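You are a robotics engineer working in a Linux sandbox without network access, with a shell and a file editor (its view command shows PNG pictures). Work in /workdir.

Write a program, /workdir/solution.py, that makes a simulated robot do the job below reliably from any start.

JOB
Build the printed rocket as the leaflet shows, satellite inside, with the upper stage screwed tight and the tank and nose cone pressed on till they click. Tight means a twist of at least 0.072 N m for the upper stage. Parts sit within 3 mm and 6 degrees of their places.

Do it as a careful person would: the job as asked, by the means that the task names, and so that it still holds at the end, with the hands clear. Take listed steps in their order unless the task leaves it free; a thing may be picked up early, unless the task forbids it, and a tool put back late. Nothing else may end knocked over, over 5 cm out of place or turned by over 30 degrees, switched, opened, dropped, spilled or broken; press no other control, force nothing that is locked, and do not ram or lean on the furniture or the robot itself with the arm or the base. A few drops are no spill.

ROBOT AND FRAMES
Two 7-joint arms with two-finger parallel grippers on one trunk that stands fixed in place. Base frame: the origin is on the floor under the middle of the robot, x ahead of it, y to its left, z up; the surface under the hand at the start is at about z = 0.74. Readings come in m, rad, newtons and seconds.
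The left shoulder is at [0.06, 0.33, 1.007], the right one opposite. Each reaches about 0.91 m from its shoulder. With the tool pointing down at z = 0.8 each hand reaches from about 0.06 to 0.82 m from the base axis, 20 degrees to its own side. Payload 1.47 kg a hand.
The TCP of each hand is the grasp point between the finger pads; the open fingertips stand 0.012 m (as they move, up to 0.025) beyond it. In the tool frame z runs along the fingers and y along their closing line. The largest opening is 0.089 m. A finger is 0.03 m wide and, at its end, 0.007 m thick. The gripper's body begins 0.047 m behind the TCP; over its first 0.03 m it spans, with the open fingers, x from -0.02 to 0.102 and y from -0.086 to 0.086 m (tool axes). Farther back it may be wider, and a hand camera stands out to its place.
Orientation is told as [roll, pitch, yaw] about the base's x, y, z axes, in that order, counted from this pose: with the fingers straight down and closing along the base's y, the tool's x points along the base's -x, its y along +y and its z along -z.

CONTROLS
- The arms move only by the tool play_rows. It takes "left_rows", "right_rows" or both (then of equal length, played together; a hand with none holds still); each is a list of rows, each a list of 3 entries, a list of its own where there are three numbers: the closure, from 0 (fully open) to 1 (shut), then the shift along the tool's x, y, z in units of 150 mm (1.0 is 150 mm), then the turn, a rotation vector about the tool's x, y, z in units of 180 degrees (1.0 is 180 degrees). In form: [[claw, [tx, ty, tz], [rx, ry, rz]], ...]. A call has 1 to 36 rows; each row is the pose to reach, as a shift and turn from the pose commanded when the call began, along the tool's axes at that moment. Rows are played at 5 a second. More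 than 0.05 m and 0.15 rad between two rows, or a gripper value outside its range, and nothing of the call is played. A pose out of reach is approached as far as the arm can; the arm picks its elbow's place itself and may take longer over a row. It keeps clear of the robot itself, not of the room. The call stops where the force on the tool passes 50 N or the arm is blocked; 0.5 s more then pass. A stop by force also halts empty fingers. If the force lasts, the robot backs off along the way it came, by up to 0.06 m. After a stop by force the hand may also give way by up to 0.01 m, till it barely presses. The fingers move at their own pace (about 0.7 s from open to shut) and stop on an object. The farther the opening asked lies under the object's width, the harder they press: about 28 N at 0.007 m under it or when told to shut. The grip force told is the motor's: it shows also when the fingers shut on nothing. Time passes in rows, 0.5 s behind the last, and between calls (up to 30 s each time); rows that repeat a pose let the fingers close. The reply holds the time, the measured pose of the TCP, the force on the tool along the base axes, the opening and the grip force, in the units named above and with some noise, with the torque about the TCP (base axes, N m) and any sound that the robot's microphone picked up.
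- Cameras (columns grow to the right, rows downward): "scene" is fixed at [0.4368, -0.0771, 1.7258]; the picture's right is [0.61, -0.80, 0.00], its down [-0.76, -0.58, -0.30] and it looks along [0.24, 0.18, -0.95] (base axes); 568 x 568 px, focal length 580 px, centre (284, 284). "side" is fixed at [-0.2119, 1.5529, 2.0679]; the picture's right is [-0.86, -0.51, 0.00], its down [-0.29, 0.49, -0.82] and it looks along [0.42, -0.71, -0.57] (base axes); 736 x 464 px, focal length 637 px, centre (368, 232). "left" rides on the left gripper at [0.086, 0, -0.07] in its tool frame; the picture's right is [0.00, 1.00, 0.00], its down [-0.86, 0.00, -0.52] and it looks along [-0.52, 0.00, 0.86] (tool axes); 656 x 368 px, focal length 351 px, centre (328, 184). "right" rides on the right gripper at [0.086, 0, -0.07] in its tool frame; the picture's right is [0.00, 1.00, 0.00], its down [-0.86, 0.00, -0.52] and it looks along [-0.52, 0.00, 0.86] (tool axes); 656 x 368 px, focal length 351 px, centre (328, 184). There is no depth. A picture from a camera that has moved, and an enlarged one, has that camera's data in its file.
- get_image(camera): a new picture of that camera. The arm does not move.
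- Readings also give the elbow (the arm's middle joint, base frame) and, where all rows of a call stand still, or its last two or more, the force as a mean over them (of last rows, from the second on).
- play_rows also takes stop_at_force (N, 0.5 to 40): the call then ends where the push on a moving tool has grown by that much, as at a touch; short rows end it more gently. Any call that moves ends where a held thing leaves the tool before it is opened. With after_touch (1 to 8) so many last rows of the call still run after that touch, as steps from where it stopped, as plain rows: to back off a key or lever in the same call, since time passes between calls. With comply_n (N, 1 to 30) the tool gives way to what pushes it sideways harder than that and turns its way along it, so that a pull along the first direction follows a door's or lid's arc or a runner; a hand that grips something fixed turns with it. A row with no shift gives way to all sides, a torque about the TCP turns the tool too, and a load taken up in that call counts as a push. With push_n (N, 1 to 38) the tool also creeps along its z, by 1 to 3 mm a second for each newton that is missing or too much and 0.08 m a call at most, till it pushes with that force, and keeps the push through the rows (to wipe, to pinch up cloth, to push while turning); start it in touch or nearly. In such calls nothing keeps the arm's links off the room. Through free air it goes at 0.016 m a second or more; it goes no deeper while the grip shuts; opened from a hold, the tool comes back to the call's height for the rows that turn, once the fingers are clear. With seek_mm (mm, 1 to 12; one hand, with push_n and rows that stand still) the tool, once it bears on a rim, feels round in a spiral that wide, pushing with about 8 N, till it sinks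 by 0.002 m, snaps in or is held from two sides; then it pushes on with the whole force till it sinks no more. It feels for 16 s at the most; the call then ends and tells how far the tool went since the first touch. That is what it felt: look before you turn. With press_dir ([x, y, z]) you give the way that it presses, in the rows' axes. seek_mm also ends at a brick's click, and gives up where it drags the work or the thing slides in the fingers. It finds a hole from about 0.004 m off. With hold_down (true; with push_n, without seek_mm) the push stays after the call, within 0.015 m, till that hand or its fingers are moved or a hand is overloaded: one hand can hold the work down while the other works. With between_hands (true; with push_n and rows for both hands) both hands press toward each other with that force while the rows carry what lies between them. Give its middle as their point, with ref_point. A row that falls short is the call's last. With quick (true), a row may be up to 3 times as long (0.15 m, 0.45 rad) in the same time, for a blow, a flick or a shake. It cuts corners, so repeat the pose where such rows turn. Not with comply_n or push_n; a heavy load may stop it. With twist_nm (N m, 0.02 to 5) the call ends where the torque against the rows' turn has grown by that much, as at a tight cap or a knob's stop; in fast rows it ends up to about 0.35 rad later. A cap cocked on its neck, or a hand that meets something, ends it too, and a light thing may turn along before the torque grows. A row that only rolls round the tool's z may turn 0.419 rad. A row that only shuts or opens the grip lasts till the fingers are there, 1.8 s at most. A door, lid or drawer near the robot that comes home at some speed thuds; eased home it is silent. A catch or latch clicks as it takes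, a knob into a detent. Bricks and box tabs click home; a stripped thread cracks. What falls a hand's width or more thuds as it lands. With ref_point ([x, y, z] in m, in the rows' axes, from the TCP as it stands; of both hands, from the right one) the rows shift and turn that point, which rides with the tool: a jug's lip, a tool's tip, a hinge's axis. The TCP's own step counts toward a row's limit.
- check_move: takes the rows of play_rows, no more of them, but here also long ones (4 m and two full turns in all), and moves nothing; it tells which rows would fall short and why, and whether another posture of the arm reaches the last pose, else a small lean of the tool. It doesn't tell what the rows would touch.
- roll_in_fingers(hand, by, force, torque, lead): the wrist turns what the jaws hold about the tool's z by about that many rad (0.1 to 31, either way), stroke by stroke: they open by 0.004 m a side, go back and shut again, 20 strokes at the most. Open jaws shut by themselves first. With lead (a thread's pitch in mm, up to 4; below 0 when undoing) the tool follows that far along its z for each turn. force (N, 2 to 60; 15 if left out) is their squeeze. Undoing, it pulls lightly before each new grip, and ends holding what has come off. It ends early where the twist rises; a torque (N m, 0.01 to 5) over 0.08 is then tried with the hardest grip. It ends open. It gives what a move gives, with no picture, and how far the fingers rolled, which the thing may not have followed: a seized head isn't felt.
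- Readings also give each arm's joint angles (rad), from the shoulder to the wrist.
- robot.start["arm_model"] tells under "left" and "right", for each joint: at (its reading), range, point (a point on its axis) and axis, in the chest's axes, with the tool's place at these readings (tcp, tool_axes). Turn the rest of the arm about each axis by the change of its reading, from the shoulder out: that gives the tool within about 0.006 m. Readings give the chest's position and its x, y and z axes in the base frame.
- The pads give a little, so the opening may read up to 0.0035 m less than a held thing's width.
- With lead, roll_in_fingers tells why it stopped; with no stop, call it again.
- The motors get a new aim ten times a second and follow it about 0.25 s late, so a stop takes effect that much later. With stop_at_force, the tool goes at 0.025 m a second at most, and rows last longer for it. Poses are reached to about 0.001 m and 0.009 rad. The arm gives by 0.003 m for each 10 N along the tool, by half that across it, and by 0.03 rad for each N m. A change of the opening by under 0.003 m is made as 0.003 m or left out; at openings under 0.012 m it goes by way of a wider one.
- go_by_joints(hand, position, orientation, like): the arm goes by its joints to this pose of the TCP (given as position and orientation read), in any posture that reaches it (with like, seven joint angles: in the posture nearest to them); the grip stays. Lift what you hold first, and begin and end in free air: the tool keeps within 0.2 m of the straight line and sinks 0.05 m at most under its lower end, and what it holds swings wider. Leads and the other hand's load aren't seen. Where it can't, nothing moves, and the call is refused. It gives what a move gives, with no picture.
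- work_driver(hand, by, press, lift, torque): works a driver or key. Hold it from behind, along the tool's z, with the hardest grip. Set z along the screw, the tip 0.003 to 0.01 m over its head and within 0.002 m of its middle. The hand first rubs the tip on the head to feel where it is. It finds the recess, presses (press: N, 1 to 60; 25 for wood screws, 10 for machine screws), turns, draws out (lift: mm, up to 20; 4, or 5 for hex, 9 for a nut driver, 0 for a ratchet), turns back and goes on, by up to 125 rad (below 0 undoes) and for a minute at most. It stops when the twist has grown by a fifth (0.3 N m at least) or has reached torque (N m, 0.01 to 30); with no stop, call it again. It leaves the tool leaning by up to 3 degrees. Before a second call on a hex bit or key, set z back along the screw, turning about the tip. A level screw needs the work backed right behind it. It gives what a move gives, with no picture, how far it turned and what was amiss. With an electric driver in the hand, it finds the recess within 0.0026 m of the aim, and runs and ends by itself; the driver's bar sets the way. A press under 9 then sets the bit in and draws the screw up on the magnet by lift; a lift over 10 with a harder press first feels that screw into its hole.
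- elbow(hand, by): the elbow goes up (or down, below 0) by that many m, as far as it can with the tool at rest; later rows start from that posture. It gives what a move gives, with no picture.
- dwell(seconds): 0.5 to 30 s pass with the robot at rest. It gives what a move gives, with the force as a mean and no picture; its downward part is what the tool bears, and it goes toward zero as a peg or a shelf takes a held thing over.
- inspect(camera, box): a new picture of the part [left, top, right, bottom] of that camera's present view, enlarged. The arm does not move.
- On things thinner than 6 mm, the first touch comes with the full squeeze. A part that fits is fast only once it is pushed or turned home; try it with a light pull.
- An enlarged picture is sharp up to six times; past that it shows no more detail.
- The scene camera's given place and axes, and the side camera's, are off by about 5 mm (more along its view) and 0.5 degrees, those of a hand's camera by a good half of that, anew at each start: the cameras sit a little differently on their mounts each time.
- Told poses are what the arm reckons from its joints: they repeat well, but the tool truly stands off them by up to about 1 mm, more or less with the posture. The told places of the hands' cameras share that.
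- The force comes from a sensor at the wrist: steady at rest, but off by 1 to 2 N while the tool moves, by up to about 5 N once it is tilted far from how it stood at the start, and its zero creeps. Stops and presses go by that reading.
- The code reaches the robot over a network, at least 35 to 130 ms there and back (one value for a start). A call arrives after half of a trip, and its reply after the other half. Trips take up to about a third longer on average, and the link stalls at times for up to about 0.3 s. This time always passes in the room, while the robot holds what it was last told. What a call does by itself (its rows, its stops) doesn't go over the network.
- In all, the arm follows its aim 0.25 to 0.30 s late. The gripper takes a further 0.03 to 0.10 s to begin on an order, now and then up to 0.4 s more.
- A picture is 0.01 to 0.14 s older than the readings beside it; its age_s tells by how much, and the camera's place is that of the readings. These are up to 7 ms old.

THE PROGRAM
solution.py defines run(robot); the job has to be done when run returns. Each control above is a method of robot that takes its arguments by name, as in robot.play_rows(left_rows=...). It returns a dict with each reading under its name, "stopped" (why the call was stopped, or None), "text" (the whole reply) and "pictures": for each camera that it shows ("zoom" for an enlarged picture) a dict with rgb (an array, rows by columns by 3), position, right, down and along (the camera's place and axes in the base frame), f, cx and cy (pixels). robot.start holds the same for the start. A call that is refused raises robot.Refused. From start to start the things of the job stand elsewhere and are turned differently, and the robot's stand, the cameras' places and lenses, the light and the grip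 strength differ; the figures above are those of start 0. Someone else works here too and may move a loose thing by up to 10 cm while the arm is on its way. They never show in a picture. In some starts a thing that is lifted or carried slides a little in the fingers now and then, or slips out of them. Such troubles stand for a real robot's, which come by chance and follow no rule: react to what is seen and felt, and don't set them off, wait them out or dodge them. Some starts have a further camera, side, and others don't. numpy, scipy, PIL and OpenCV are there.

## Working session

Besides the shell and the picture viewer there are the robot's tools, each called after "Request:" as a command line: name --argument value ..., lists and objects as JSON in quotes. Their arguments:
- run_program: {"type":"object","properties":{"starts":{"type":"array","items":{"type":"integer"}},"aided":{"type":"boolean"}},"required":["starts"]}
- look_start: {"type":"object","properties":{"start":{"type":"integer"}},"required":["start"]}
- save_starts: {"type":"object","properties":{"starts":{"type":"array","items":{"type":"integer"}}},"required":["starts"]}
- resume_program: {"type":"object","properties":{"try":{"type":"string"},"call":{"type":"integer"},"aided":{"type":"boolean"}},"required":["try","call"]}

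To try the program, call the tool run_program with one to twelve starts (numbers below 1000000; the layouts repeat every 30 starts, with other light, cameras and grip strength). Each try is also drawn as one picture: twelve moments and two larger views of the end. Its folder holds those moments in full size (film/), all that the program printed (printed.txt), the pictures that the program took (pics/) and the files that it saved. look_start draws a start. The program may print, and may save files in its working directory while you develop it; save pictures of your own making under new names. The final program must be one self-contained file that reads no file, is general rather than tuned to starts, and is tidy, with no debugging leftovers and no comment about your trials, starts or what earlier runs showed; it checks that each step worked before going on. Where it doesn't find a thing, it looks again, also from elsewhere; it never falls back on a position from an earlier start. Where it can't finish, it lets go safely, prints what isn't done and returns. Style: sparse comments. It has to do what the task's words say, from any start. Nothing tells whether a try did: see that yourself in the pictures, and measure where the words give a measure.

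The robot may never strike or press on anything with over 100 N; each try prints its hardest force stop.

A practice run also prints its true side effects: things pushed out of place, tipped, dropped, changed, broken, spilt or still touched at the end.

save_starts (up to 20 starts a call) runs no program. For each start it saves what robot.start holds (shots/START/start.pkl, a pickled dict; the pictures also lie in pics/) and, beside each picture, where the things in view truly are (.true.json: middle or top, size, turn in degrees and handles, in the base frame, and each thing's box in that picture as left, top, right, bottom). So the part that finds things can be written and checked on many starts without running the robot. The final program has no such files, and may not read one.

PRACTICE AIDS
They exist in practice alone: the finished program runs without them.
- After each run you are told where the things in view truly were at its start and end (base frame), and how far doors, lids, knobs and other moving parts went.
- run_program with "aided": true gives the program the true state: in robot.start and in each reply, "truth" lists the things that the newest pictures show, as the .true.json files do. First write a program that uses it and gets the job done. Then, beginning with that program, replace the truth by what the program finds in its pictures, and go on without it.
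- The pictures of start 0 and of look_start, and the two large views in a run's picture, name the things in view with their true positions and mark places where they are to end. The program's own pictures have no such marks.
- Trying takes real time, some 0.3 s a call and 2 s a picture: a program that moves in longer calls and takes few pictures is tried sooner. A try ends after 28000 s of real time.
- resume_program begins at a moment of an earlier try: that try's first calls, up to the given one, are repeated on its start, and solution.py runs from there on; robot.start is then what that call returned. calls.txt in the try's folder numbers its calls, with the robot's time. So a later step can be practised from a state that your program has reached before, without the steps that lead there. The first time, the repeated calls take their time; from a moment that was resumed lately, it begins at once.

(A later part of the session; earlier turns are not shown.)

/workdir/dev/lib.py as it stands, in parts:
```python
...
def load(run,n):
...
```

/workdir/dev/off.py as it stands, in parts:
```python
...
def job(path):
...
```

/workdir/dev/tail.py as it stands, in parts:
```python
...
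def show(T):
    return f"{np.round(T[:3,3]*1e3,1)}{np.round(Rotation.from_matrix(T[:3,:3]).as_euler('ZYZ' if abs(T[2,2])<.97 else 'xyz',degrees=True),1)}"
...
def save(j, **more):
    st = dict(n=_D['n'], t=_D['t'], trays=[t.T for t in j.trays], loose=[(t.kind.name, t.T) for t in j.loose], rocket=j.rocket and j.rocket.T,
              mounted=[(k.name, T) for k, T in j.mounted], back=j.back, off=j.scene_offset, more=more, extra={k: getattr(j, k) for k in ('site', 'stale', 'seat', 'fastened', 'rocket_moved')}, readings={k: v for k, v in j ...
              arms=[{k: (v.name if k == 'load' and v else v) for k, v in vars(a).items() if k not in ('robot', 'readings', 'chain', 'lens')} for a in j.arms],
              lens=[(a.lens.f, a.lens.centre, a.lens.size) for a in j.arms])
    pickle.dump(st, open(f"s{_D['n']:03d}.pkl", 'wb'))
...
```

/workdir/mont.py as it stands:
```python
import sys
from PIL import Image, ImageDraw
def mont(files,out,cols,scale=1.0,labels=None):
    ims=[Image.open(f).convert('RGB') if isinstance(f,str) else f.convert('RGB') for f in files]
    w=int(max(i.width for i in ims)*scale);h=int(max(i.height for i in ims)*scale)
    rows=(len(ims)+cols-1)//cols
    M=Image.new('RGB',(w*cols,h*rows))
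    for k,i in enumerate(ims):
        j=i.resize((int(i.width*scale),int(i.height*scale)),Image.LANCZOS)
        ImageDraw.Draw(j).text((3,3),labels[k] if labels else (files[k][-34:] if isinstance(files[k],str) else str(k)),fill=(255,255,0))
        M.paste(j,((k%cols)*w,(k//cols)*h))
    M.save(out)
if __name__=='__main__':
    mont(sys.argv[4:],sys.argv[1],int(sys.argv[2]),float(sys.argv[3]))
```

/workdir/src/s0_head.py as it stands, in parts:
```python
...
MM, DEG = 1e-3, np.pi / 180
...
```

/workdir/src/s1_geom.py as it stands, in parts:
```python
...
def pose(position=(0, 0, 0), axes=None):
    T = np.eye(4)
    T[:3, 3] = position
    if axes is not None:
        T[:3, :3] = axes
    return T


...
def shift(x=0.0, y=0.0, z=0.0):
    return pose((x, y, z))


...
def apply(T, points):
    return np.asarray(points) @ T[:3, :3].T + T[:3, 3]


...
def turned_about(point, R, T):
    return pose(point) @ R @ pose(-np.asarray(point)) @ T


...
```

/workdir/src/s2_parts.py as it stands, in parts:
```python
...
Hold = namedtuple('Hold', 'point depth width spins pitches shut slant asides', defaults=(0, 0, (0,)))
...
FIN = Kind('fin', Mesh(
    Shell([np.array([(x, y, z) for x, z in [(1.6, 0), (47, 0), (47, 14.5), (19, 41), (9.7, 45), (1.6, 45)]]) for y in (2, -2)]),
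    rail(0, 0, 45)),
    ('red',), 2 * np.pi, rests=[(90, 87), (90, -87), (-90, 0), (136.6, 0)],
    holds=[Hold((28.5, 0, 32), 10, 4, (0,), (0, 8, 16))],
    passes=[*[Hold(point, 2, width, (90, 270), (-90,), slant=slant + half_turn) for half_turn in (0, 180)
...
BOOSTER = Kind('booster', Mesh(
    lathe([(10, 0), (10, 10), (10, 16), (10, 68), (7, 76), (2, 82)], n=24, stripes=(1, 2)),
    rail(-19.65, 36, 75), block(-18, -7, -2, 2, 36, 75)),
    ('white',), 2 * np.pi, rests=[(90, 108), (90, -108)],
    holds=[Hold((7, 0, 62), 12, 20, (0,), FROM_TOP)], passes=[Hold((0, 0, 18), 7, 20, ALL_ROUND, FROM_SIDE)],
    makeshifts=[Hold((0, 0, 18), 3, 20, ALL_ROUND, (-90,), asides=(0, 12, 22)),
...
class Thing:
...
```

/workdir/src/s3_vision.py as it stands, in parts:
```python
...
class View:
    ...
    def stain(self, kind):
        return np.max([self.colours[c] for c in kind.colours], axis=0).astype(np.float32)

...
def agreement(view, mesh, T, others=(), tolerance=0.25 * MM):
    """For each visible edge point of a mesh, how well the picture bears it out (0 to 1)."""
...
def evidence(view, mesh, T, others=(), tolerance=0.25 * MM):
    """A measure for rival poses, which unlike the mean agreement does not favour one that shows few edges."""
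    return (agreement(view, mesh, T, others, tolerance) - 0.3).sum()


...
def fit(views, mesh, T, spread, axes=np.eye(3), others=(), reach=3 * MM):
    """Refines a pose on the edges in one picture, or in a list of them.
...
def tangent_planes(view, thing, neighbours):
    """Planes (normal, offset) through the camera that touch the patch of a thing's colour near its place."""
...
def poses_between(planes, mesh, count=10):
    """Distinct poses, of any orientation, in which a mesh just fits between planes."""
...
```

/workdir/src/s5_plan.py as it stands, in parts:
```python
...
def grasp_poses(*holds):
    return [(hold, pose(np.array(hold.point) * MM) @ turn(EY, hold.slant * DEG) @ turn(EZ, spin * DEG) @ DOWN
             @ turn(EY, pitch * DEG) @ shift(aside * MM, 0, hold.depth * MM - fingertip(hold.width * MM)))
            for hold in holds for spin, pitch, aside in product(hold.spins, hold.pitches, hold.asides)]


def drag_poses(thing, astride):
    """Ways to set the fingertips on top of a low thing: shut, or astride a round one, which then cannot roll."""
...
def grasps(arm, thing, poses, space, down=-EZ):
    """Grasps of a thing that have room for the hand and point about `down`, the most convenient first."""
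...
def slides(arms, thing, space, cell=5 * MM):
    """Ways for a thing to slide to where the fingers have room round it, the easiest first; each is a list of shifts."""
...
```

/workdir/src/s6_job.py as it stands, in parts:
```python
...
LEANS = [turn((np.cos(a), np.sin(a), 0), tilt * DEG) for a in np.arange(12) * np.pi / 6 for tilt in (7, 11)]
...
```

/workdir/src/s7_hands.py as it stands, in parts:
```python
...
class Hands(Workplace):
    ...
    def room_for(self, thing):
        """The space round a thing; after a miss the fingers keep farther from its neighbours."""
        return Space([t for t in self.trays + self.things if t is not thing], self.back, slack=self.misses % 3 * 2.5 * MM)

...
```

```bash
cd /workdir && cat src/s3_vision.py
```

```text
# ---------------------------------------------------------------- vision

SWELL = 0.5
FAINTEST = {COLLAR: 0.05, FIN: 0.15, BOOSTER: 0.15, UPPER: 0.15}
LOOKALIKE = {CONE: FIN, UPPER: BOOSTER}


def ramp(x, low, high):
    return np.clip((x - low) / (high - low), 0, 1)


class View:
    """A picture with its camera. `blockers` are (mesh, pose) pairs that may hide things."""

    def __init__(self, picture, correction=np.eye(4), blockers=()):
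        self.T = frame(picture['position'], [picture[k] for k in ('right', 'down', 'along')]) @ correction
        self.f, self.centre = float(picture['f']), np.array([picture['cx'], picture['cy']]) - 0.5
        self.rgb = np.asarray(picture['rgb'], np.float32) + 4
        self.size = np.array(self.rgb.shape[1::-1])
        self.tone = cv2.GaussianBlur(np.sqrt(self.rgb), (0, 0), 0.9)
        self.grain = np.median(norm(self.tone[:, 2:] - self.tone[:, :-2])) / 2
        self.blockers = list(blockers)

    @cached_property
    def colours(self):
        """How much each pixel looks like each colour of the kit."""
        r, g, b = np.log(cv2.GaussianBlur(self.rgb, (0, 0), 0.7)).transpose(2, 0, 1)
        light, warmth = b - np.median(b), r - b - np.percentile(r - b, 70)
        plain = ramp(np.abs(r - b - 0.2), 0.7, 0.5)
        return {'red': ramp(r - g, 0.5, 0.8) * ramp(g - b, 0.7, 0.45),
                'orange': ramp(r - g, 0.4, 0.6) * ramp(g - b, 0.45, 0.7),
                'yellow': ramp(r - g, 0.6, 0.45) * ramp(g - b, 0.7, 1.0),
                'blue': ramp(b - r, 0.3, 0.6),
                'white': ramp(light, 0.1, 0.35) * plain,
                'black': ramp(light, -0.4, -0.7) * plain,
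                'grey': ramp(warmth, -0.1, -0.2) * ramp(np.abs(light + 0.15), 0.6, 0.4) * plain}

    @cached_property
    def ridges(self):
        """Sharp edges as two channels that tell their direction, modulo a half turn. Soft shadows drop out."""
        dy, dx = np.gradient(self.tone, axis=(0, 1))
        doubled = ((dx + 1j * dy) ** 2).sum(axis=2)
        slope = np.sqrt(np.abs(doubled)).astype(np.float32)
        sharp = slope - cv2.morphologyEx(slope, cv2.MORPH_OPEN, np.ones((5, 5)))
        doubled *= ramp(sharp, self.grain, self.grain + 0.3) / (slope ** 2 + 1e-9)
        return np.dstack([doubled.real, doubled.imag]).astype(np.float32)

    def stain(self, kind):
        return np.max([self.colours[c] for c in kind.colours], axis=0).astype(np.float32)

    def pixels(self, local):
        return local[..., :2] / np.maximum(local[..., 2:], 0.005) * self.f + self.centre

    def project(self, points):
        return self.pixels(apply(inv(self.T), points))

    def shows(self, px, margin=3):
        return ((px > margin) & (px < self.size - 1 - margin)).all(axis=-1)

    def scale(self, point):
        """Pixels per metre at a point."""
        return self.f / max(0.02, apply(inv(self.T), point)[2])

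    def window(self, point, radius):
        """The box of pixels, shaped like the picture, that holds a ball around a point."""
        half = np.minimum(max(31, radius * self.scale(point)) * self.size / self.size[1], self.size / 2)
        px = np.clip(self.project(point), half, self.size - half)
        return [int(v) for v in np.r_[px - half, px + half]]

    def ground(self, px, z):
        ray = self.T[:3, :3] @ np.r_[(px - self.centre) / self.f, 1]
        return self.T[:3, 3] + ray * (z - self.T[2, 3]) / min(ray[2], -1e-3)

    def silhouette(self, points, T):
        return cv2.convexHull(self.project(apply(T, points)).astype(np.float32))[:, 0]

    def outline(self, mesh, T, density, others=()):
        """Visible edge points of a mesh (in its own frame), their normals in the picture and their outer sides."""
        M = inv(self.T) @ T
        edges, outer = mesh.outline(inv(M)[:3, 3])
        a, b = self.pixels(apply(M, mesh.vertices))[edges.T]
        length = norm(b - a) * ((np.maximum(a, b) > 0) & (np.minimum(a, b) < self.size)).all(axis=1) + 1e-9
        ends = np.cumsum(length)
        spacing = max(min(150, mesh.radius * self.scale(apply(T, mesh.middle))) / density, ends[-1] / 3000)
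        s = np.arange(spacing / 2, ends[-1], spacing)
        k = np.searchsorted(ends, s)
        t = ((ends[k] - s) / length[k])[:, None]
        points = mesh.vertices[edges[k, 0]] * t + mesh.vertices[edges[k, 1]] * (1 - t)
        normals = (b - a)[k, ::-1] * (-1, 1) / length[k, None]
        local = apply(M, points)
        seen = self.shows(self.pixels(local)) & (local[:, 2] > 0.02)
        for other, U in [(mesh, T), *self.blockers, *others]:
            seen[seen] = ~other.hides(inv(self.T) @ U, local[seen])
        return points[seen], normals[seen], outer[k[seen]]

    def share_seen(self, thing, others=()):
        local = apply(inv(self.T) @ thing.T, thing.mesh.points[::5])
        seen = self.shows(self.pixels(local))
        for other, U in [*self.blockers, *others]:
            seen &= ~other.hides(inv(self.T) @ U, local)
        return seen.mean()

    def edges(self, px, normals, reach):
        """Distance along each normal to the nearest clear edge, and how clear that edge is."""
        s = np.arange(-int(2 * reach) - 5, int(2 * reach) + 6)
        grid, along = px[:, None] + s[:, None] * normals[:, None], normals[:, None, ::-1] * (-1, 1)
        profile = np.mean([cv2.remap(self.tone, (grid + o * along).astype(np.float32), None, cv2.INTER_LINEAR,
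                                     borderMode=cv2.BORDER_REPLICATE) for o in range(-2, 3)], axis=0)
        slope = norm(profile[:, 2:] - profile[:, :-2]) / 2
        left, mid, right, s = slope[:, 2:-4], slope[:, 3:-3], slope[:, 4:-2], s[4:-4]
        sharp = mid - np.minimum(slope[:, :-6], slope[:, 6:])
        clear = ramp(sharp, self.grain, self.grain + 0.2 + 0.05 * reach) * (mid >= right) * (mid > left)
        best = np.arange(len(px)), (clear * np.exp(-0.5 * (s / reach) ** 2)).argmax(axis=1)
        between = 0.5 * (left - right)[best] / np.minimum((left - 2 * mid + right)[best], -1e-6)
        return s[best[1]] + np.clip(between, -0.5, 0.5), clear[best]


def agreement(view, mesh, T, others=(), tolerance=0.25 * MM):
    """For each visible edge point of a mesh, how well the picture bears it out (0 to 1)."""
    points, normals, _ = view.outline(mesh, T, 45, others)
    if len(points) < 25:
        return np.zeros(25)
    slack = max(0.7, tolerance * view.scale(apply(T, mesh.middle)))
    offset, clear = view.edges(view.project(apply(T, points)), normals, slack)
    return ramp(clear, 0, 0.6) * np.exp(-0.5 * (offset / slack) ** 2)


def evidence(view, mesh, T, others=(), tolerance=0.25 * MM):
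    """A measure for rival poses, which unlike the mean agreement does not favour one that shows few edges."""
    return (agreement(view, mesh, T, others, tolerance) - 0.3).sum()


def misfit(view, mesh, T, pivot, others, reach):
    """For each edge point: how it moves with the pose, how far off the picture's edge is, and its weight."""
    points, normals, outer = view.outline(mesh, T, 50, others)
    if len(points) < 25:
        return np.zeros((0, 7)), np.zeros(0), np.zeros(0)
    within = max(1.0, max(0.25 * MM, reach) * view.scale(pivot[:3, 3]))
    M = inv(view.T) @ pivot
    arms = apply(inv(pivot) @ T, points)
    local = apply(M, arms)
    offset, clear = view.edges(view.pixels(local), normals, within)
    slope = np.c_[normals, -(normals * local[:, :2]).sum(1) / local[:, 2]] * view.f / local[:, 2:] @ M[:3, :3]
    return np.c_[slope, np.cross(arms, slope), outer], offset, clear / (1 + (offset / (0.6 * within)) ** 2) / within ** 2


def fit(views, mesh, T, spread, axes=np.eye(3), others=(), reach=3 * MM):
    """Refines a pose on the edges in one picture, or in a list of them.

    `spread` tells how far off the given pose may be: mm along and degrees about `axes`.
    Shading and blur make a contour look a little wide or narrow, which is fitted along.
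    """
    views = views if isinstance(views, list) else [views]
    expected, pivot = T, pose(apply(T, mesh.middle), axes)
    stiffness = 1 / np.r_[spread * np.repeat([MM, DEG], 3), SWELL] ** 2
    for step in range(12):
        J, offset, weight = map(np.concatenate, zip(*[misfit(v, mesh, T, pivot, others, reach * 0.7 ** step) for v in views]))
        if not len(J):
            break
        drift = np.r_[to_twist(inv(pivot) @ T @ inv(expected) @ pivot), 0]
        change = np.linalg.solve(J.T @ (J * weight[:, None]) + np.diag(stiffness),
                                 J.T @ (weight * offset) - stiffness * drift)
        T = pivot @ from_twist(change[:6]) @ inv(pivot) @ T
    return T


def match(view, mesh, poses, reach, stain, others=()):
    """Slides each pose across the picture; returns (score, pose) pairs, the best first."""
    middle = apply(poses[0], mesh.middle)
    cell = np.clip(mesh.radius / 32, 0.7 * MM, 2.5 * MM)
    zoom, half, play = 1 / (cell * view.scale(middle)), int(1.3 * mesh.radius / cell) + 4, int(reach / cell) + 1
    origin = view.project(middle)
    ridges = cv2.GaussianBlur(view.ridges, (0, 0), 1 / zoom) * np.hypot(1, 0.7 / zoom)
    features = cv2.warpAffine(np.dstack([ridges, stain]),
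                              np.c_[np.eye(2) * zoom, half + play - origin * zoom], (2 * (half + play) + 1,) * 2)
    found = []
    for T in poses:
        points, normals, _ = view.outline(mesh, T, 20, others)
        if len(points) < 15:
            continue
        template = np.zeros((2 * half + 1, 2 * half + 1, 3), np.float32)
        u, v = np.clip(np.round((view.project(apply(T, points)) - origin) * zoom + half), 0, 2 * half).astype(int).T
        wanted = (normals @ (1, 1j)) ** 2 / len(points)
        np.add.at(template[..., :2], (v, u), np.c_[wanted.real, wanted.imag])
        hull = np.round((view.silhouette(mesh.vertices, T) - origin) * zoom + half).astype(np.int32)
        inside = cv2.fillConvexPoly(np.zeros(template.shape[:2], np.float32), hull, 1)
        around = cv2.dilate(inside, np.ones((7, 7))) - inside
        template[..., 2] = 0.5 * (inside / max(1, inside.sum()) - around / max(1, around.sum()))
        _, score, _, place = cv2.minMaxLoc(cv2.matchTemplate(features.astype(np.float32), template, cv2.TM_CCORR))
        centre = apply(T, mesh.middle)
        moved = view.ground(view.project(centre) + (np.array(place) - play) / zoom, centre[2]) - centre
        found.append((score, pose(moved) @ T))
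    return sorted(found, key=lambda f: -f[0])


def best_spin(view, kind, T, others=()):
    """The pose turned about its axis to where a round body's slots, key or rail fit best."""
    span = 32 if kind is BOOSTER else 88
    return max((T @ turn(EZ, a * DEG) for a in range(-span, span + 1, 4)),
               key=lambda U: evidence(view, kind.mesh, U, others, 0.6 * MM))


def set_on(point, mesh, T):
    """The pose shifted so that the mesh rests on a point of the floor."""
    return pose(point - np.r_[apply(T, mesh.middle)[:2], apply(T, mesh.vertices)[:, 2].min()]) @ T


def resting_poses(kind, rest, point):
    yaws = [0] if abs(rest[2, 2]) > 0.99 else np.arange(0, 360, 12)
    yaws = {TRAY: np.arange(0, 180, 4), FIN: np.arange(0, 360, 10), BOOSTER: np.arange(0, 360, 12)}.get(kind, yaws)
    return [set_on(point, kind.mesh, turn(EZ, yaw * DEG) @ rest) for yaw in yaws]


def settle(view, kind, T, others=(), level=2.0, mesh=None):
    """Fits a resting thing from a close guess; `level` tells how well its height is known (mm)."""
    mesh, tilt = mesh or kind.mesh, 0.2 * level if abs(T[2, 2]) > 0.995 else 4
    spread = (10, 10, level, tilt, tilt, 15)
    T = fit(view, mesh, T, spread, others=others, reach=np.clip(mesh.radius / 20, 2.5 * MM, 5 * MM))
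    if mesh in (STAND.mesh, TANK.mesh, BOOSTER.mesh):
        T = fit(view, mesh, best_spin(view, kind, T, others), spread, others=others, reach=1.5 * MM)
    return Thing(kind, T, agreement(view, mesh, T, others).mean(), mesh)


def contrast(view, thing, stain):
    """How much more of its colour there is inside a thing's outline than around it."""
    hull = view.silhouette(thing.mesh.vertices, thing.T)
    inside = cv2.fillConvexPoly(np.zeros(stain.shape, np.uint8), np.round(hull).astype(np.int32), 1)
    around = cv2.dilate(inside, np.ones((9, 9))) - cv2.dilate(inside, np.ones((3, 3)))
    return (stain * inside).sum() / max(inside.sum(), cv2.contourArea(hull), 1) - cv2.mean(stain, around)[0]


def identify(view, kind, point, others, stain):
    """The likeliest pose of a thing near a point of the floor, with its score."""
    guesses = [guess for rest in kind.rests for guess in
               match(view, kind.mesh, resting_poses(kind, rest, point), 0.8 * kind.mesh.radius, stain, others)[:2]]
    top = max([score for score, _ in guesses], default=0)
    things = [settle(view, kind, T, others) for score, T in guesses if score > max(0.45, 0.8 * top)]
    rated = [(t.quality + 0.4 * min(0.6, contrast(view, t, stain)) + 0.1 * (t.tilt < 0.1), t)
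             for t in things if view.share_seen(t, others) > 0.45]
    rivals = [pair for pair in rated if pair[0] > max(score for score, _ in rated) - 0.15]
    return max(rivals, default=(0, None),
               key=lambda pair: evidence(view, kind.mesh, pair[1].T, others) * (1.25 if pair[1].tilt < 0.1 else 1))


def detect(view, counts, area, floor, known=()):
    """Finds up to so many things of each kind within an area (x0, x1, y0, y1) of the table."""
    rays = np.dstack([*np.meshgrid(*[(np.arange(n) - c) / view.f for n, c in zip(view.size, view.centre)]),
                      np.ones(view.size[::-1])]) @ view.T[:3, :3].T
    x, y, _ = (view.T[:3, 3] + rays * (TABLE + 0.03 - view.T[2, 3]) / np.minimum(rays[..., 2:], -1e-3)).transpose(2, 0, 1)
    free = ((x > area[0]) & (x < area[1]) & (y > area[2]) & (y < area[3])).astype(np.float32)
    others, found = [(thing.mesh, thing.T) for thing in known], []

    def blank(image, thing):
        for shell in thing.mesh.shells[thing.kind is STAND:]:
            cv2.fillConvexPoly(image, np.round(view.silhouette(np.concatenate(shell.rings) * MM, thing.T)).astype(np.int32), 0)

    for thing in known:
        blank(free, thing)
    scale = view.scale(view.ground(view.size / 2, TABLE))
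    for kind, count in counts.items():
        stain, radius, rated = view.stain(kind), kind.mesh.radius * scale, []
        left, surround = stain * free, cv2.blur(stain, (int(3 * radius),) * 2)
        edged = ramp(cv2.blur(norm(view.ridges) * free, (int(radius) + 1,) * 2) * radius, 0, 3) if kind is not TRAY else 1
        for _ in range(30 if kind is COLLAR else count + 4):
            _, strength, _, px = cv2.minMaxLoc((cv2.blur(left, (int(0.5 * radius) + 1,) * 2) - surround) * edged)
            if strength < FAINTEST.get(kind, 0.3) or sum(score > 0.9 for score, _ in rated) == count:
                break
            cv2.circle(left, px, int(0.7 * radius), 0, -1)
            point = view.ground(np.array(px), TABLE + kind.mesh.middle[2])
            point[2] = floor(point)
            score, thing = identify(view, kind, point, others, stain)
            rivals = [t for _, t in rated]
            if score > 0.75 and LOOKALIKE.get(kind) in counts:
                rival_score, rival = identify(view, LOOKALIKE[kind], point, others, stain)
                rivals += [rival] * bool(rival_score > score)
            if score > 0.75 and all(norm(thing.middle - t.middle) > 0.6 * kind.mesh.radius for t in rivals):
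                blank(left, thing)
                rated.append((score, thing))
        for _, thing in sorted(rated, key=lambda pair: -pair[0])[:count]:
            found.append(thing)
            if kind is not TRAY:
                others.append((thing.mesh, thing.T))
                blank(free, thing)
    return found


def tangent_planes(view, thing, neighbours):
    """Planes (normal, offset) through the camera that touch the patch of a thing's colour near its place."""
    mask = (view.stain(thing.kind) > 0.5).astype(np.uint8)
    for other in neighbours:
        if other.kind.colours[0] == thing.kind.colours[0]:
            cv2.fillConvexPoly(mask, np.round(view.silhouette(other.mesh.vertices, other.T)).astype(np.int32), 0)
    _, labels = cv2.connectedComponents(cv2.morphologyEx(mask, cv2.MORPH_OPEN, np.ones((3, 3))))
    px, label = np.argwhere(labels)[:, ::-1], labels[labels > 0]
    radii = norm(px - view.project(thing.middle)) / view.scale(thing.middle) / thing.mesh.radius
    px = px[np.isin(label, label[radii < 0.8]) & (radii < 2.2)]
    if len(px) < 30:
        return np.zeros((0, 4))
    angles = np.arange(16) * np.pi / 8
    outward = np.c_[np.cos(angles), np.sin(angles)]
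    normals = np.c_[outward, -((px - view.centre) @ outward.T).max(axis=0) / view.f] @ view.T[:3, :3].T
    normals /= norm(normals)[:, None]
    return np.c_[normals, normals @ view.T[:3, 3]]


def poses_between(planes, mesh, count=10):
    """Distinct poses, of any orientation, in which a mesh just fits between planes."""
    normals, offsets = planes[:, :3], planes[:, 3]
    turns = Rotation.random(8000, 0).as_matrix()
    corners = mesh.vertices[::len(mesh.vertices) // 80 + 1]
    room = offsets - np.array([(normals @ R @ corners.T).max(axis=1) for R in turns])
    places = room @ np.linalg.pinv(normals).T
    excess = places @ normals.T - room
    poses = []
    for k in np.argsort(np.abs(np.minimum(excess, 4 * MM)).sum(axis=1))[:300]:
        T = pose(places[k], turns[k])
        if len(poses) < count and all(apart(T, U)[1] > 25 * DEG for U in poses):
            poses.append(T)
    return poses


def pose_from_all_sides(views, thing, neighbours, others):
    """The pose that several pictures bear out best, and how well they do."""
    mesh, planes = thing.mesh, np.concatenate([tangent_planes(view, thing, neighbours) for view in views])
    guesses = [thing.T, *(poses_between(planes, mesh) if len(planes) > 16 else [])]
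    poses = [fit(views, mesh, T, (5, 5, 5, 12, 12, 12), others=others, reach=4 * MM) for T in guesses]
    T = max(poses, key=lambda T: sum(evidence(view, mesh, T, others) for view in views))
    return T, np.median([agreement(view, mesh, T, others).mean() for view in views])


def mount_error(views, sightings):
    """A hand camera's offset on its mount, from poses of the stand as seen from several sides."""
    points = STAND.mesh.vertices[::25]
    first = sightings[0]

    def residuals(x):
        stand = pose((first[0, 3] + x[6], first[1, 3] + x[7], TABLE)) @ turn(EZ, bearing(first[:3, 0]) + x[8])
        misses = [apply(view.T @ from_twist(x[:6]) @ inv(view.T) @ T @ turn(EZ, np.pi * (T[:3, 0] @ first[:3, 0] < 0)), points)
                  - apply(stand, points) for view, T in zip(views, sightings)]
        return np.r_[np.ravel(misses) / MM, x[:3] / (4 * MM), x[3:6] / (0.4 * DEG)]

    return from_twist(least_squares(residuals, np.zeros(9), x_scale=MM).x[:6])
```

```bash
cd /workdir && ls runs/032_start14/pics | sed -n 1,200p | tr '\n' ' ' | cut -c1-1500; echo; ls runs/032_start14 | grep -E '^(o15|v15|s1[0-9][0-9])' | tr '\n' ' '; echo; ls runs/032_start24 | grep -E '^(o10|v10|s0[89]|s1[01])' | tr '\n' ' '; cat dev/off.py
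```

```text
000_left.json 000_left.png 000_right.json 000_right.png 000_scene.json 000_scene.png 000_side.json 000_side.png 005_scene.json 005_scene.png 006_zoom.json 006_zoom.png 007_zoom.json 007_zoom.png 011_left.json 011_left.png 014_left.json 014_left.png 030_left.json 030_left.png 032_left.json 032_left.png 035_left.json 035_left.png 039_right.json 039_right.png 042_right.json 042_right.png 044_right.json 044_right.png 047_scene.json 047_scene.png 048_zoom.json 048_zoom.png 052_left.json 052_left.png 062_zoom.json 062_zoom.png 068_zoom.json 068_zoom.png 072_left.json 072_left.png 078_zoom.json 078_zoom.png 085_zoom.json 085_zoom.png 087_left.json 087_left.png 091_left.json 091_left.png 098_zoom.json 098_zoom.png 104_zoom.json 104_zoom.png 107_left.json 107_left.png 115_zoom.json 115_zoom.png 121_zoom.json 121_zoom.png 126_right.json 126_right.png 135_zoom.json 135_zoom.png 143_zoom.json 143_zoom.png 149_left.json 149_left.png 158_scene.json 158_scene.png 159_zoom.json 159_zoom.png 160_zoom.json 160_zoom.png 164_left.json 164_left.png 171_zoom.json 171_zoom.png 178_zoom.json 178_zoom.png 184_left.json 184_left.png 186_left.json 186_left.png 188_left.json 188_left.png 190_left.json 190_left.png 192_scene.json 192_scene.png 193_zoom.json 193_zoom.png 194_zoom.json 194_zoom.png 197_left.json 197_left.png 199_left.json 199_left.png 201_left.json 201_left.png 204_left.json 204_left.png 206_scene.json 206_scene.png 207_zoom.json 207_zoom.png 208_zoom.json 208_zoom.png 211_left.json 211_le

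o151.png o153.png o155.png o157.png o159.png s115.pkl s126.pkl s146.pkl s157.pkl s170.pkl s183.pkl s196.pkl v151.pkl v153.pkl v155.pkl v157.pkl v159.pkl 
o100.png o102.png o104.png o106.png o108.png s097.pkl s104.pkl s110.pkl s116.pkl v100.pkl v102.pkl v104.pkl v106.pkl v108.pkl """restore a saved job state offline"""
from lib import *
import base64, lib
def job(path):
    st = pickle.load(open(path,'rb'))
    class R: pass
    robot=R()
    pics = {n: dict(position=np.zeros(3), right=EX, down=EY, along=EZ, f=f, cx=c[0] + .5, cy=c[1] + .5, rgb=np.zeros((*sz[::-1], 3))) for n, (f, c, sz) in zip(('left', 'right'), st['lens'])}
    robot.start = {**st['readings'], 'pictures': pics}
    j = Job(robot)
    j.trays = [furnished(Thing(TRAY, T)) for T in st['trays']]; j.loose = [Thing(KINDS[k], T) for k, T in st['loose']]
    j.mounted = [(KINDS[k], T) for k, T in st['mounted']]; j.back, j.scene_offset = st['back'], st['off']
    if st['rocket'] is not None:
        j.rocket = Thing(STAND, st['rocket'])
        for k, T in j.mounted: j.rocket.mesh = j.rocket.mesh.joined(k.mesh, T)
    for a, d in zip(j.arms, st['arms']):
        vars(a).update(d); a.load = a.load and KINDS[a.load]
    return j
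```

```bash
cd /workdir && rm -f v/a.png v/b.png; python3 mont.py v/a.png 2 1 runs/032_start14/o151.png runs/032_start14/o153.png runs/032_start14/o155.png runs/032_start14/o157.png; python3 mont.py v/b.png 2 1 runs/032_start24/o100.png runs/032_start24/o102.png runs/032_start24/o104.png runs/032_start24/o098.png 2>&1 | tail -1; ls v/a.png v/b.png
```

```text
FileNotFoundError: [Errno 2] No such file or directory: 'runs/032_start24/o098.png'
v/a.pngls: cannot access 'v/b.png': No such file or directory
```

View /workdir/v/a.png

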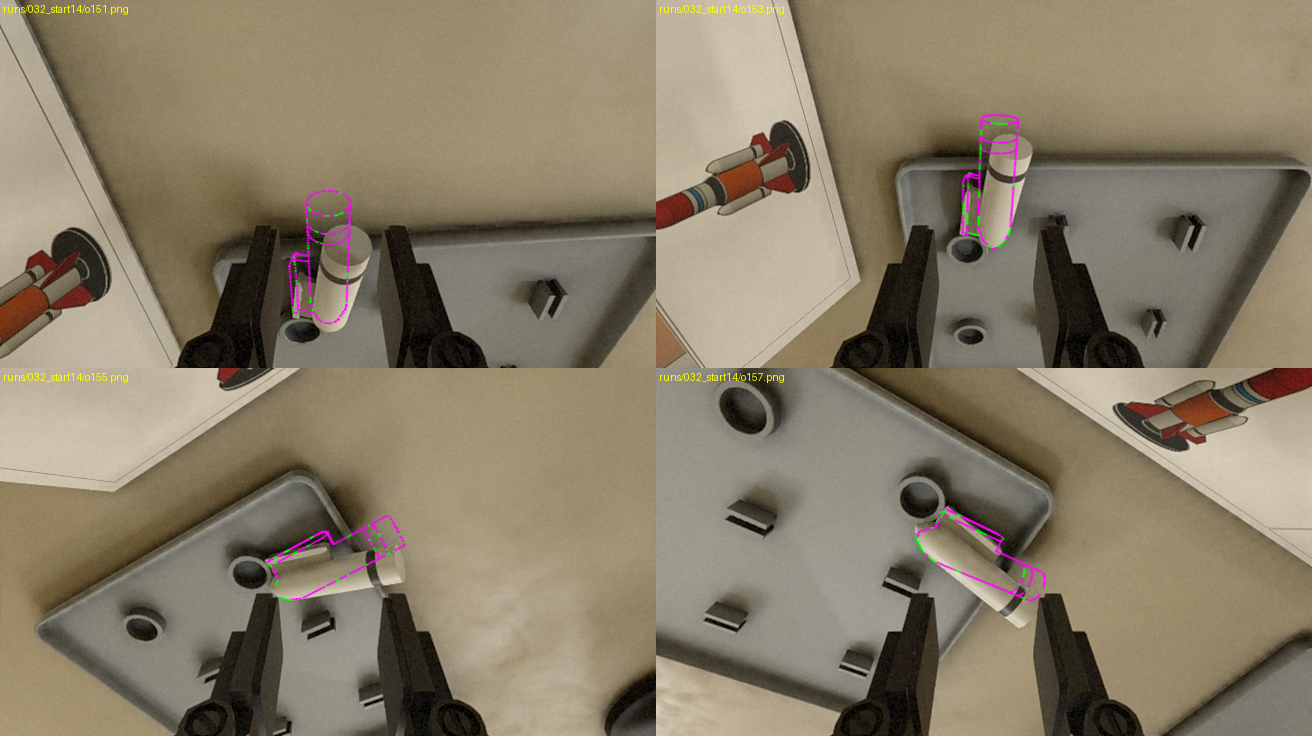

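```bash
cd /workdir && rm -f v/b.png; python3 mont.py v/b.png 3 0.8 runs/032_start24/o100.png runs/032_start24/o102.png runs/032_start24/o104.png; grep -n "def " dev/lib.py dev/tail.py | head -60; ls dev; sed -n 1,60p dev/lib.py
```

```text
dev/lib.py:8:def overlay(view,items,up=1,others=(),crop=None):
dev/lib.py:21:def rectify(v,T,ax,a,b,res=.1):
dev/lib.py:29:def show(T):
dev/lib.py:32:def load(run,n):
dev/tail.py:6:def show(T):
dev/tail.py:8:def log(*a): print(f"[{_D['n']} {_D['t']:.0f}s]", *a, file=open('log.txt', 'a'))
dev/tail.py:9:def trace(*a): print(f"[{_D['n']}]", *a, file=open('trace.txt', 'a'))
dev/tail.py:10:def overlay(view, items, others=()):
dev/tail.py:22:def note(view, items, others=()):
dev/tail.py:27:def call(self, control, **k):
dev/tail.py:41:def vinit(self, picture, *a, **k):
dev/tail.py:48:def jinit(self, robot):
dev/tail.py:52:def identify(view, kind, *a):
dev/tail.py:54:def detect(view, *a):
dev/tail.py:60:def refind(self, view, thing, *a, **k):
dev/tail.py:68:def measure_load(self, arm, view, *a, **k):
dev/tail.py:74:def mount_error(*a):
dev/tail.py:78:def save(j, **more):
dev/tail.py:84:def restore(robot):
dev/tail.py:100:def measure_rocket(self, view):
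dev/tail.py:109:def see_on_seat(self, view, part, step):
dev/tail.py:116:def feel_down(self, arm, step, force):
dev/tail.py:123:def mount(self, step):
dev/tail.py:129:def pass_over(self, giver, usable):
dev/tail.py:133:def grip(self, arm, thing, grasp):
dev/tail.py:139:def sinit(self, *a): _sinit(self, *a); log('!!', str(a[0])[:200])
dev/tail.py:143:def correct_scene(self, e): log('scene error', e*1e3); _cs(self, e)
dev/tail.py:146:def insert(self, arm, step):
dev/tail.py:150:def pose_from_all_sides(views, thing, neighbours, others):
dev/tail.py:156:def drag(self, arm, thing, grasp):
__pycache__
b1.py
b2.py
base0.py
bundle.py
e1.py
e2.py
e3.py
e4.py
ed.py
geom.py
k1.py
kin.py
lib.py
m1.py
m2.py
m3.py
models_p.py
off.py
t1.py
t2.py
t_a.py
t_any.py
t_col.py
t_cone.py
t_det.py
t_det2.py
t_env.py
t_inhand.py
t_lean.py
t_mc.py
t_mc2.py
t_mc3.py
t_ml.py
t_plan.py
t_plan2.py
t_ref.py
t_riv.py
t_sat.py
t_sat2.py
t_sat3.py
t_seat.py
t_sock.py
t_st.py
t_st2.py
t_swell.py
t_tray.py
t_tray2.py
t_w.py
t_way.py
tail.py
vis.py
x1.py
x2.py
x3.py
xc.py
xd.py
xg.py
xr.py
import glob,sys,os,pickle
sys.path.insert(0,'/workdir')
for _f in sorted(glob.glob('/workdir/src/s*.py')):
    if os.path.basename(_f)[1]<=os.environ.get('UPTO','9'): exec(compile(open(_f).read(),_f,'exec'))
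from mont import mont
from PIL import Image
np.set_printoptions(precision=3,suppress=True,linewidth=200)
def overlay(view,items,up=1,others=(),crop=None):
    im=np.ascontiguousarray((255*np.clip((view.rgb-4)/255*1.2,0,1)**.7).astype('uint8'))
    im=cv2.resize(im,None,fx=up,fy=up,interpolation=cv2.INTER_CUBIC)
    for it in items:
        mesh,T=it[:2]
        pts,n,_=view.outline(mesh,T,45,others)
        if not len(pts): continue
        px=view.project(apply(T,pts)); slack=max(.7,.25*MM*view.scale(apply(T,mesh.middle)))
        off,clear=view.edges(px,n,slack)
        for p,o,c in zip(px,off,clear):
            cv2.circle(im,tuple(np.round(((p+.5)*up-.5)*16).astype(int)),9,(0,255,0) if abs(o)<slack and c>.2 else (255,0,255),-1,cv2.LINE_AA,4)
        if len(it)>2: cv2.putText(im,it[2],tuple((px.mean(0)*up).astype(int)),0,.4,(0,255,255))
    return Image.fromarray(im)
def rectify(v,T,ax,a,b,res=.1):
    A,B=np.meshgrid(np.arange(*a,res),np.arange(*b,res)); P=np.zeros(A.shape+(3,)); P[...,ax[0]]=A*MM; P[...,ax[1]]=B*MM
    im=cv2.remap(v.rgb,v.project(apply(T,P)).astype(np.float32),None,cv2.INTER_CUBIC); im=np.ascontiguousarray((255*np.clip(im/255.,0,1)**.6).astype('uint8'))
    for x in range(int(a[0]),int(a[1]),5):
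        u=int((x-a[0])/res); cv2.line(im,(u,0),(u,1000),(0,120,255),1); cv2.putText(im,str(x),(u,12),0,.35,(255,255,255))
    for x in range(int(b[0]),int(b[1]),5):
        u=int((x-b[0])/res); cv2.line(im,(0,u),(1000,u),(0,120,255),1); cv2.putText(im,str(x),(0,u),0,.35,(255,255,255))
    return Image.fromarray(im)
def show(T):
    return f"{np.round(T[:3,3]*1e3,2)} {np.round(Rotation.from_matrix(T[:3,:3]).as_euler('ZYZ' if T[2,2]<.99 else 'xyz',degrees=True),2)}"
KINDS={k.name:k for k in [STAND,TRAY,*KIT]} if 'KIT' in globals() else {}
def load(run,n):
    import glob as _g
    d=pickle.load(open(_g.glob(f'/workdir/runs/{run}/v{n:03d}.pkl')[0],'rb'))
    v=View(d['picture'],*d['args'])
    arm=min(d['arms'],key=lambda a:norm(a[0][:3,3]-v.T[:3,3]))
    if norm(arm[0][:3,3]-v.T[:3,3])<.2: v.blockers=[(finger_mesh(round(arm[1]/MM)),arm[0])]
    v.arm=arm; v.things=[Thing(KINDS[k],T) for k,T in d['things']]
    return v
```

View /workdir/v/b.png

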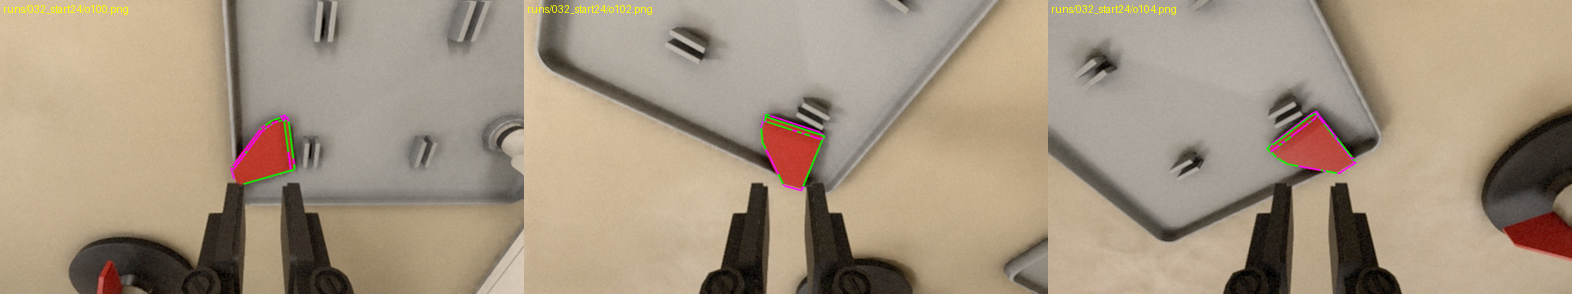

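```bash
cd /workdir/dev && sed -n 74,100p tail.py && sed -n 148,165p tail.py && cat > t_24.py <<'E'
from off import *
j=job('/workdir/runs/032_start24/s104.pkl')
for t in j.loose: print(t.kind.name, show(t.T))
th=[t for t in j.loose if t.kind is FIN]
if not th:
    th=[Thing(FIN, pose(np.array([551.4,150.1,747.])*MM, Rotation.from_euler('ZYZ',[99.3,88.7,103.7],degrees=True).as_matrix()))]; j.loose+=th
th=th[0]
sp=j.room_for(th)
ways=list(islice(slides(j.arms,th,sp),12))
for w in ways: print(len(w), np.round(w[-1][:2,3]*1e3))
print(len(grasps(j.arms[0],th,drag_poses(th,False),sp)))
for x in (4,8,12,16,20):
  for d in (2,):
    H=[Hold((x,0,22.5),d,45,(90,270),(-90,),slant=90+h) for h in (0,180)]
    print(x,len(grasps(j.arms[0],th,grasp_poses(*H),sp)))
E
python3 t_24.py
```

```text
def mount_error(*a):
    r = _me(*a); t = to_twist(r); log('mount', t[:3]*1e3, t[3:]/DEG, *[show(v.T @ r @ inv(v.T) @ T) for v, T in zip(*a)]); return r

KINDS = {k.name: k for k in [STAND, TRAY, *KIT]}
def save(j, **more):
    st = dict(n=_D['n'], t=_D['t'], trays=[t.T for t in j.trays], loose=[(t.kind.name, t.T) for t in j.loose], rocket=j.rocket and j.rocket.T,
              mounted=[(k.name, T) for k, T in j.mounted], back=j.back, off=j.scene_offset, more=more, extra={k: getattr(j, k) for k in ('site', 'stale', 'seat', 'fastened', 'rocket_moved')}, readings={k: v for k, v in j.arms[0].readings.items() if k not in ('pictures', 'truth')},
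              arms=[{k: (v.name if k == 'load' and v else v) for k, v in vars(a).items() if k not in ('robot', 'readings', 'chain', 'lens')} for a in j.arms],
              lens=[(a.lens.f, a.lens.centre, a.lens.size) for a in j.arms])
    pickle.dump(st, open(f"s{_D['n']:03d}.pkl", 'wb'))
def restore(robot):
    import base64
    st = pickle.loads(base64.b64decode(STATE))
    pics = {n: dict(position=np.zeros(3), right=EX, down=EY, along=EZ, f=f, cx=c[0] + .5, cy=c[1] + .5, rgb=np.zeros((*sz[::-1], 3))) for n, (f, c, sz) in zip(('left', 'right'), st['lens'])}
    robot.start = {**st['readings'], 'pictures': pics}
    j = Job(robot); _D['n'], _D['t'] = st['n'], st['t']
    j.trays = [furnished(Thing(TRAY, T)) for T in st['trays']]; j.loose = [Thing(KINDS[k], T) for k, T in st['loose']]
    j.mounted = [(KINDS[k], T) for k, T in st['mounted']]; j.back, j.scene_offset = st['back'], st['off']
    if st['rocket'] is not None:
        j.rocket = Thing(STAND, st['rocket'])
        for k, T in j.mounted: j.rocket.mesh = j.rocket.mesh.joined(k.mesh, T)
    for a, d in zip(j.arms, st['arms']):
        vars(a).update(d); a.load = a.load and KINDS[a.load]
    vars(j).update(st.get('extra', {}))
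    return j, st['more']
_mr = Job.measure_rocket
def measure_rocket(self, view):
Job.insert = insert
_pfas = pose_from_all_sides
def pose_from_all_sides(views, thing, neighbours, others):
    T, q = _pfas(views, thing, neighbours, others)
    log('EXAMINE', thing.kind.name, f'{q:.2f}', [v.id for v in views], np.round(apply(T, thing.mesh.middle) * 1e3, 1), show(T))
    for v in views: note(v, [(thing.mesh, T)], others)
    return T, q
_drag = Job.drag
def drag(self, arm, thing, grasp):
    save(self); T = thing.T; m = thing.mesh.middle
    _drag(self, arm, thing, grasp)
    log('DRAG', thing.kind.name, f'tilt {angle_between((T @ grasp.G)[:3, 2], -EZ)/DEG:.0f} got', (thing.middle - apply(T, m)) * 1e3, f'{apart(T, thing.T)[1]/DEG:.0f}')
Job.drag = drag
fin [551.4  150.13 746.99] [ 99.3   88.73 103.66]
booster [705.09 180.7  744.24] [-0.04  0.15  0.04]
booster [704.66 271.07 743.9 ] [ 0.01  0.17 -0.17]
tank [ 686.84 -169.81  743.52] [  0.27   0.05 -86.6 ]
nose cone [ 612.29 -267.28  769.88] [-17.23 111.03  -3.85]
satellite [ 539.8  -213.4   743.87] [ 0.25  0.44 -2.34]
upper stage [ 621.78 -188.79  744.66] [ 0.06  0.2  -2.16]
collar [ 688.2  -265.66  743.18] [ 0.09 -0.4   1.52]
9 [25. 45.]
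10 [30. 40.]
11 [35. 35.]
11 [35. 45.]
10 [20. 50.]
10 [30. 50.]
118
4 0
8 0
12 0
16 4
20 0
```

```bash
cd /workdir/dev && cat > t_14.py <<'E'
from off import *
import time
for ids in ((153,155,157),):
    j=job('/workdir/runs/032_start14/s146.pkl')
    views=[load('032_start14',n) for n in ids]
    th=[t for t in views[0].things if t.kind is BOOSTER and t.tilt>1][0]
    print(show(th.T), th.middle)
    mesh=th.mesh
    planes=np.concatenate([tangent_planes(v,th,[]) for v in views]); print(len(planes))
    def rep(tag,T):
        T=fit(views,mesh,T,(5,5,5,12,12,12),reach=4*MM)
        print(tag,round(sum(evidence(v,mesh,T) for v in views),1),np.round([agreement(v,mesh,T).mean() for v in views],2),np.round(apply(T,mesh.middle)*1e3,1),show(T))
    for T in poses_between(planes,mesh): rep('pl',T)
    t=time.time()
    for dz in (0,.008):
      for k,L in enumerate(LEANS[1::4]): rep(f'{dz} {k}',shift(z=dz)@turned_about(th.middle,L,th.T))
    print(time.time()-t)
    Image.fromarray(np.hstack([(v.stain(BOOSTER)*255).astype('uint8') for v in views])).resize((1476,276)).save('/workdir/v/a.png')
E
rm -f ../v/a.png; python3 t_14.py
```

```text
[685.99 141.84 747.75] [ 87.85  88.25 102.55] [0.692 0.183 0.748]
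48
pl -154.5 [0.07 0.21 0.14] [682.3 192.3 778.3] [670.04 153.54 785.81] [ 66.43 103.63 -62.2 ]
pl -142.1 [0.17 0.17 0.1 ] [685.7 188.9 776.1] [660.85 157.59 786.5 ] [ 57.89 101.93 114.06]
pl -158.2 [0.13 0.18 0.12] [686.  188.2 777.4] [659.87 157.75 786.91] [ 56.26 103.6   88.56]
pl -185.4 [0.15 0.14 0.06] [683.6 188.4 780.5] [695.25 225.92 767.67] [-105.07   78.33   17.65]
pl -112.3 [0.19 0.19 0.16] [683.6 186.7 774.6] [705.08 219.34 761.2 ] [-127.9    65.94 -139.49]
pl -135.1 [0.19 0.2  0.1 ] [682.7 191.5 778.1] [661.97 157.22 788.07] [ 51.91 104.58 -86.33]
pl -184.4 [0.09 0.18 0.06] [679.7 189.8 776.1] [697.27 225.7  765.96] [-109.59   77.97   69.96]
pl -154.8 [0.14 0.15 0.15] [682.9 185.5 774.9] [710.18 216.23 778.78] [-137.82   92.69 -113.84]
pl -123.4 [0.18 0.2  0.15] [683.9 186.9 773.8] [705.45 219.86 761.25] [-129.78   69.77 -111.33]
pl -142.1 [0.14 0.18 0.15] [687.  190.5 778.3] [668.29 153.84 781.56] [ 67.62  89.74 135.39]
0 0 -82.5 [0.23 0.2  0.24] [690.1 183.8 746. ] [684.09 143.76 737.88] [ 87.68  75.89 113.73]
0 1 -76.1 [0.25 0.21 0.23] [690.4 183.8 748.3] [684.55 143.17 744.37] [ 87.98  81.71 113.95]
0 2 -45.7 [0.26 0.23 0.28] [690.6 184.9 752. ] [684.48 144.17 753.98] [ 87.49  89.87 115.1 ]
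0 3 -52.1 [0.25 0.23 0.27] [690.7 185.  752.3] [684.54 144.26 754.64] [ 87.49  90.46 114.73]
0 4 -44.3 [0.27 0.24 0.27] [690.7 184.8 752.3] [684.65 143.97 754.09] [ 87.78  90.04 111.84]
0 5 -84.4 [0.24 0.19 0.24] [690.3 184.1 746.8] [684.42 143.73 740.19] [ 88.21  78.87 105.82]
0.008 0 -74.4 [0.23 0.2  0.26] [691.1 183.9 754.1] [684.16 143.24 751.75] [87.08 86.36 92.5 ]
0.008 1 -30.6 [0.29 0.26 0.27] [689.3 185.4 755.5] [679.76 145.22 756.69] [ 83.13  90.01 103.83]
0.008 2 44.4 [0.4  0.25 0.37] [688.6 185.  755.3] [678.8  145.1  759.48] [ 82.62  93.85 107.14]
0.008 3 151.2 [0.51 0.31 0.5 ] [688.5 185.7 757. ] [678.37 146.31 764.19] [ 82.06  98.02 107.53]
0.008 4 58.3 [0.46 0.25 0.35] [688.6 185.1 755.8] [678.17 145.3  759.14] [ 81.86  93.08 103.81]
0.008 5 -66.0 [0.23 0.22 0.27] [691.  184.5 755. ] [684.23 143.73 755.27] [87.25 90.26 91.28]
2.5044896602630615
```

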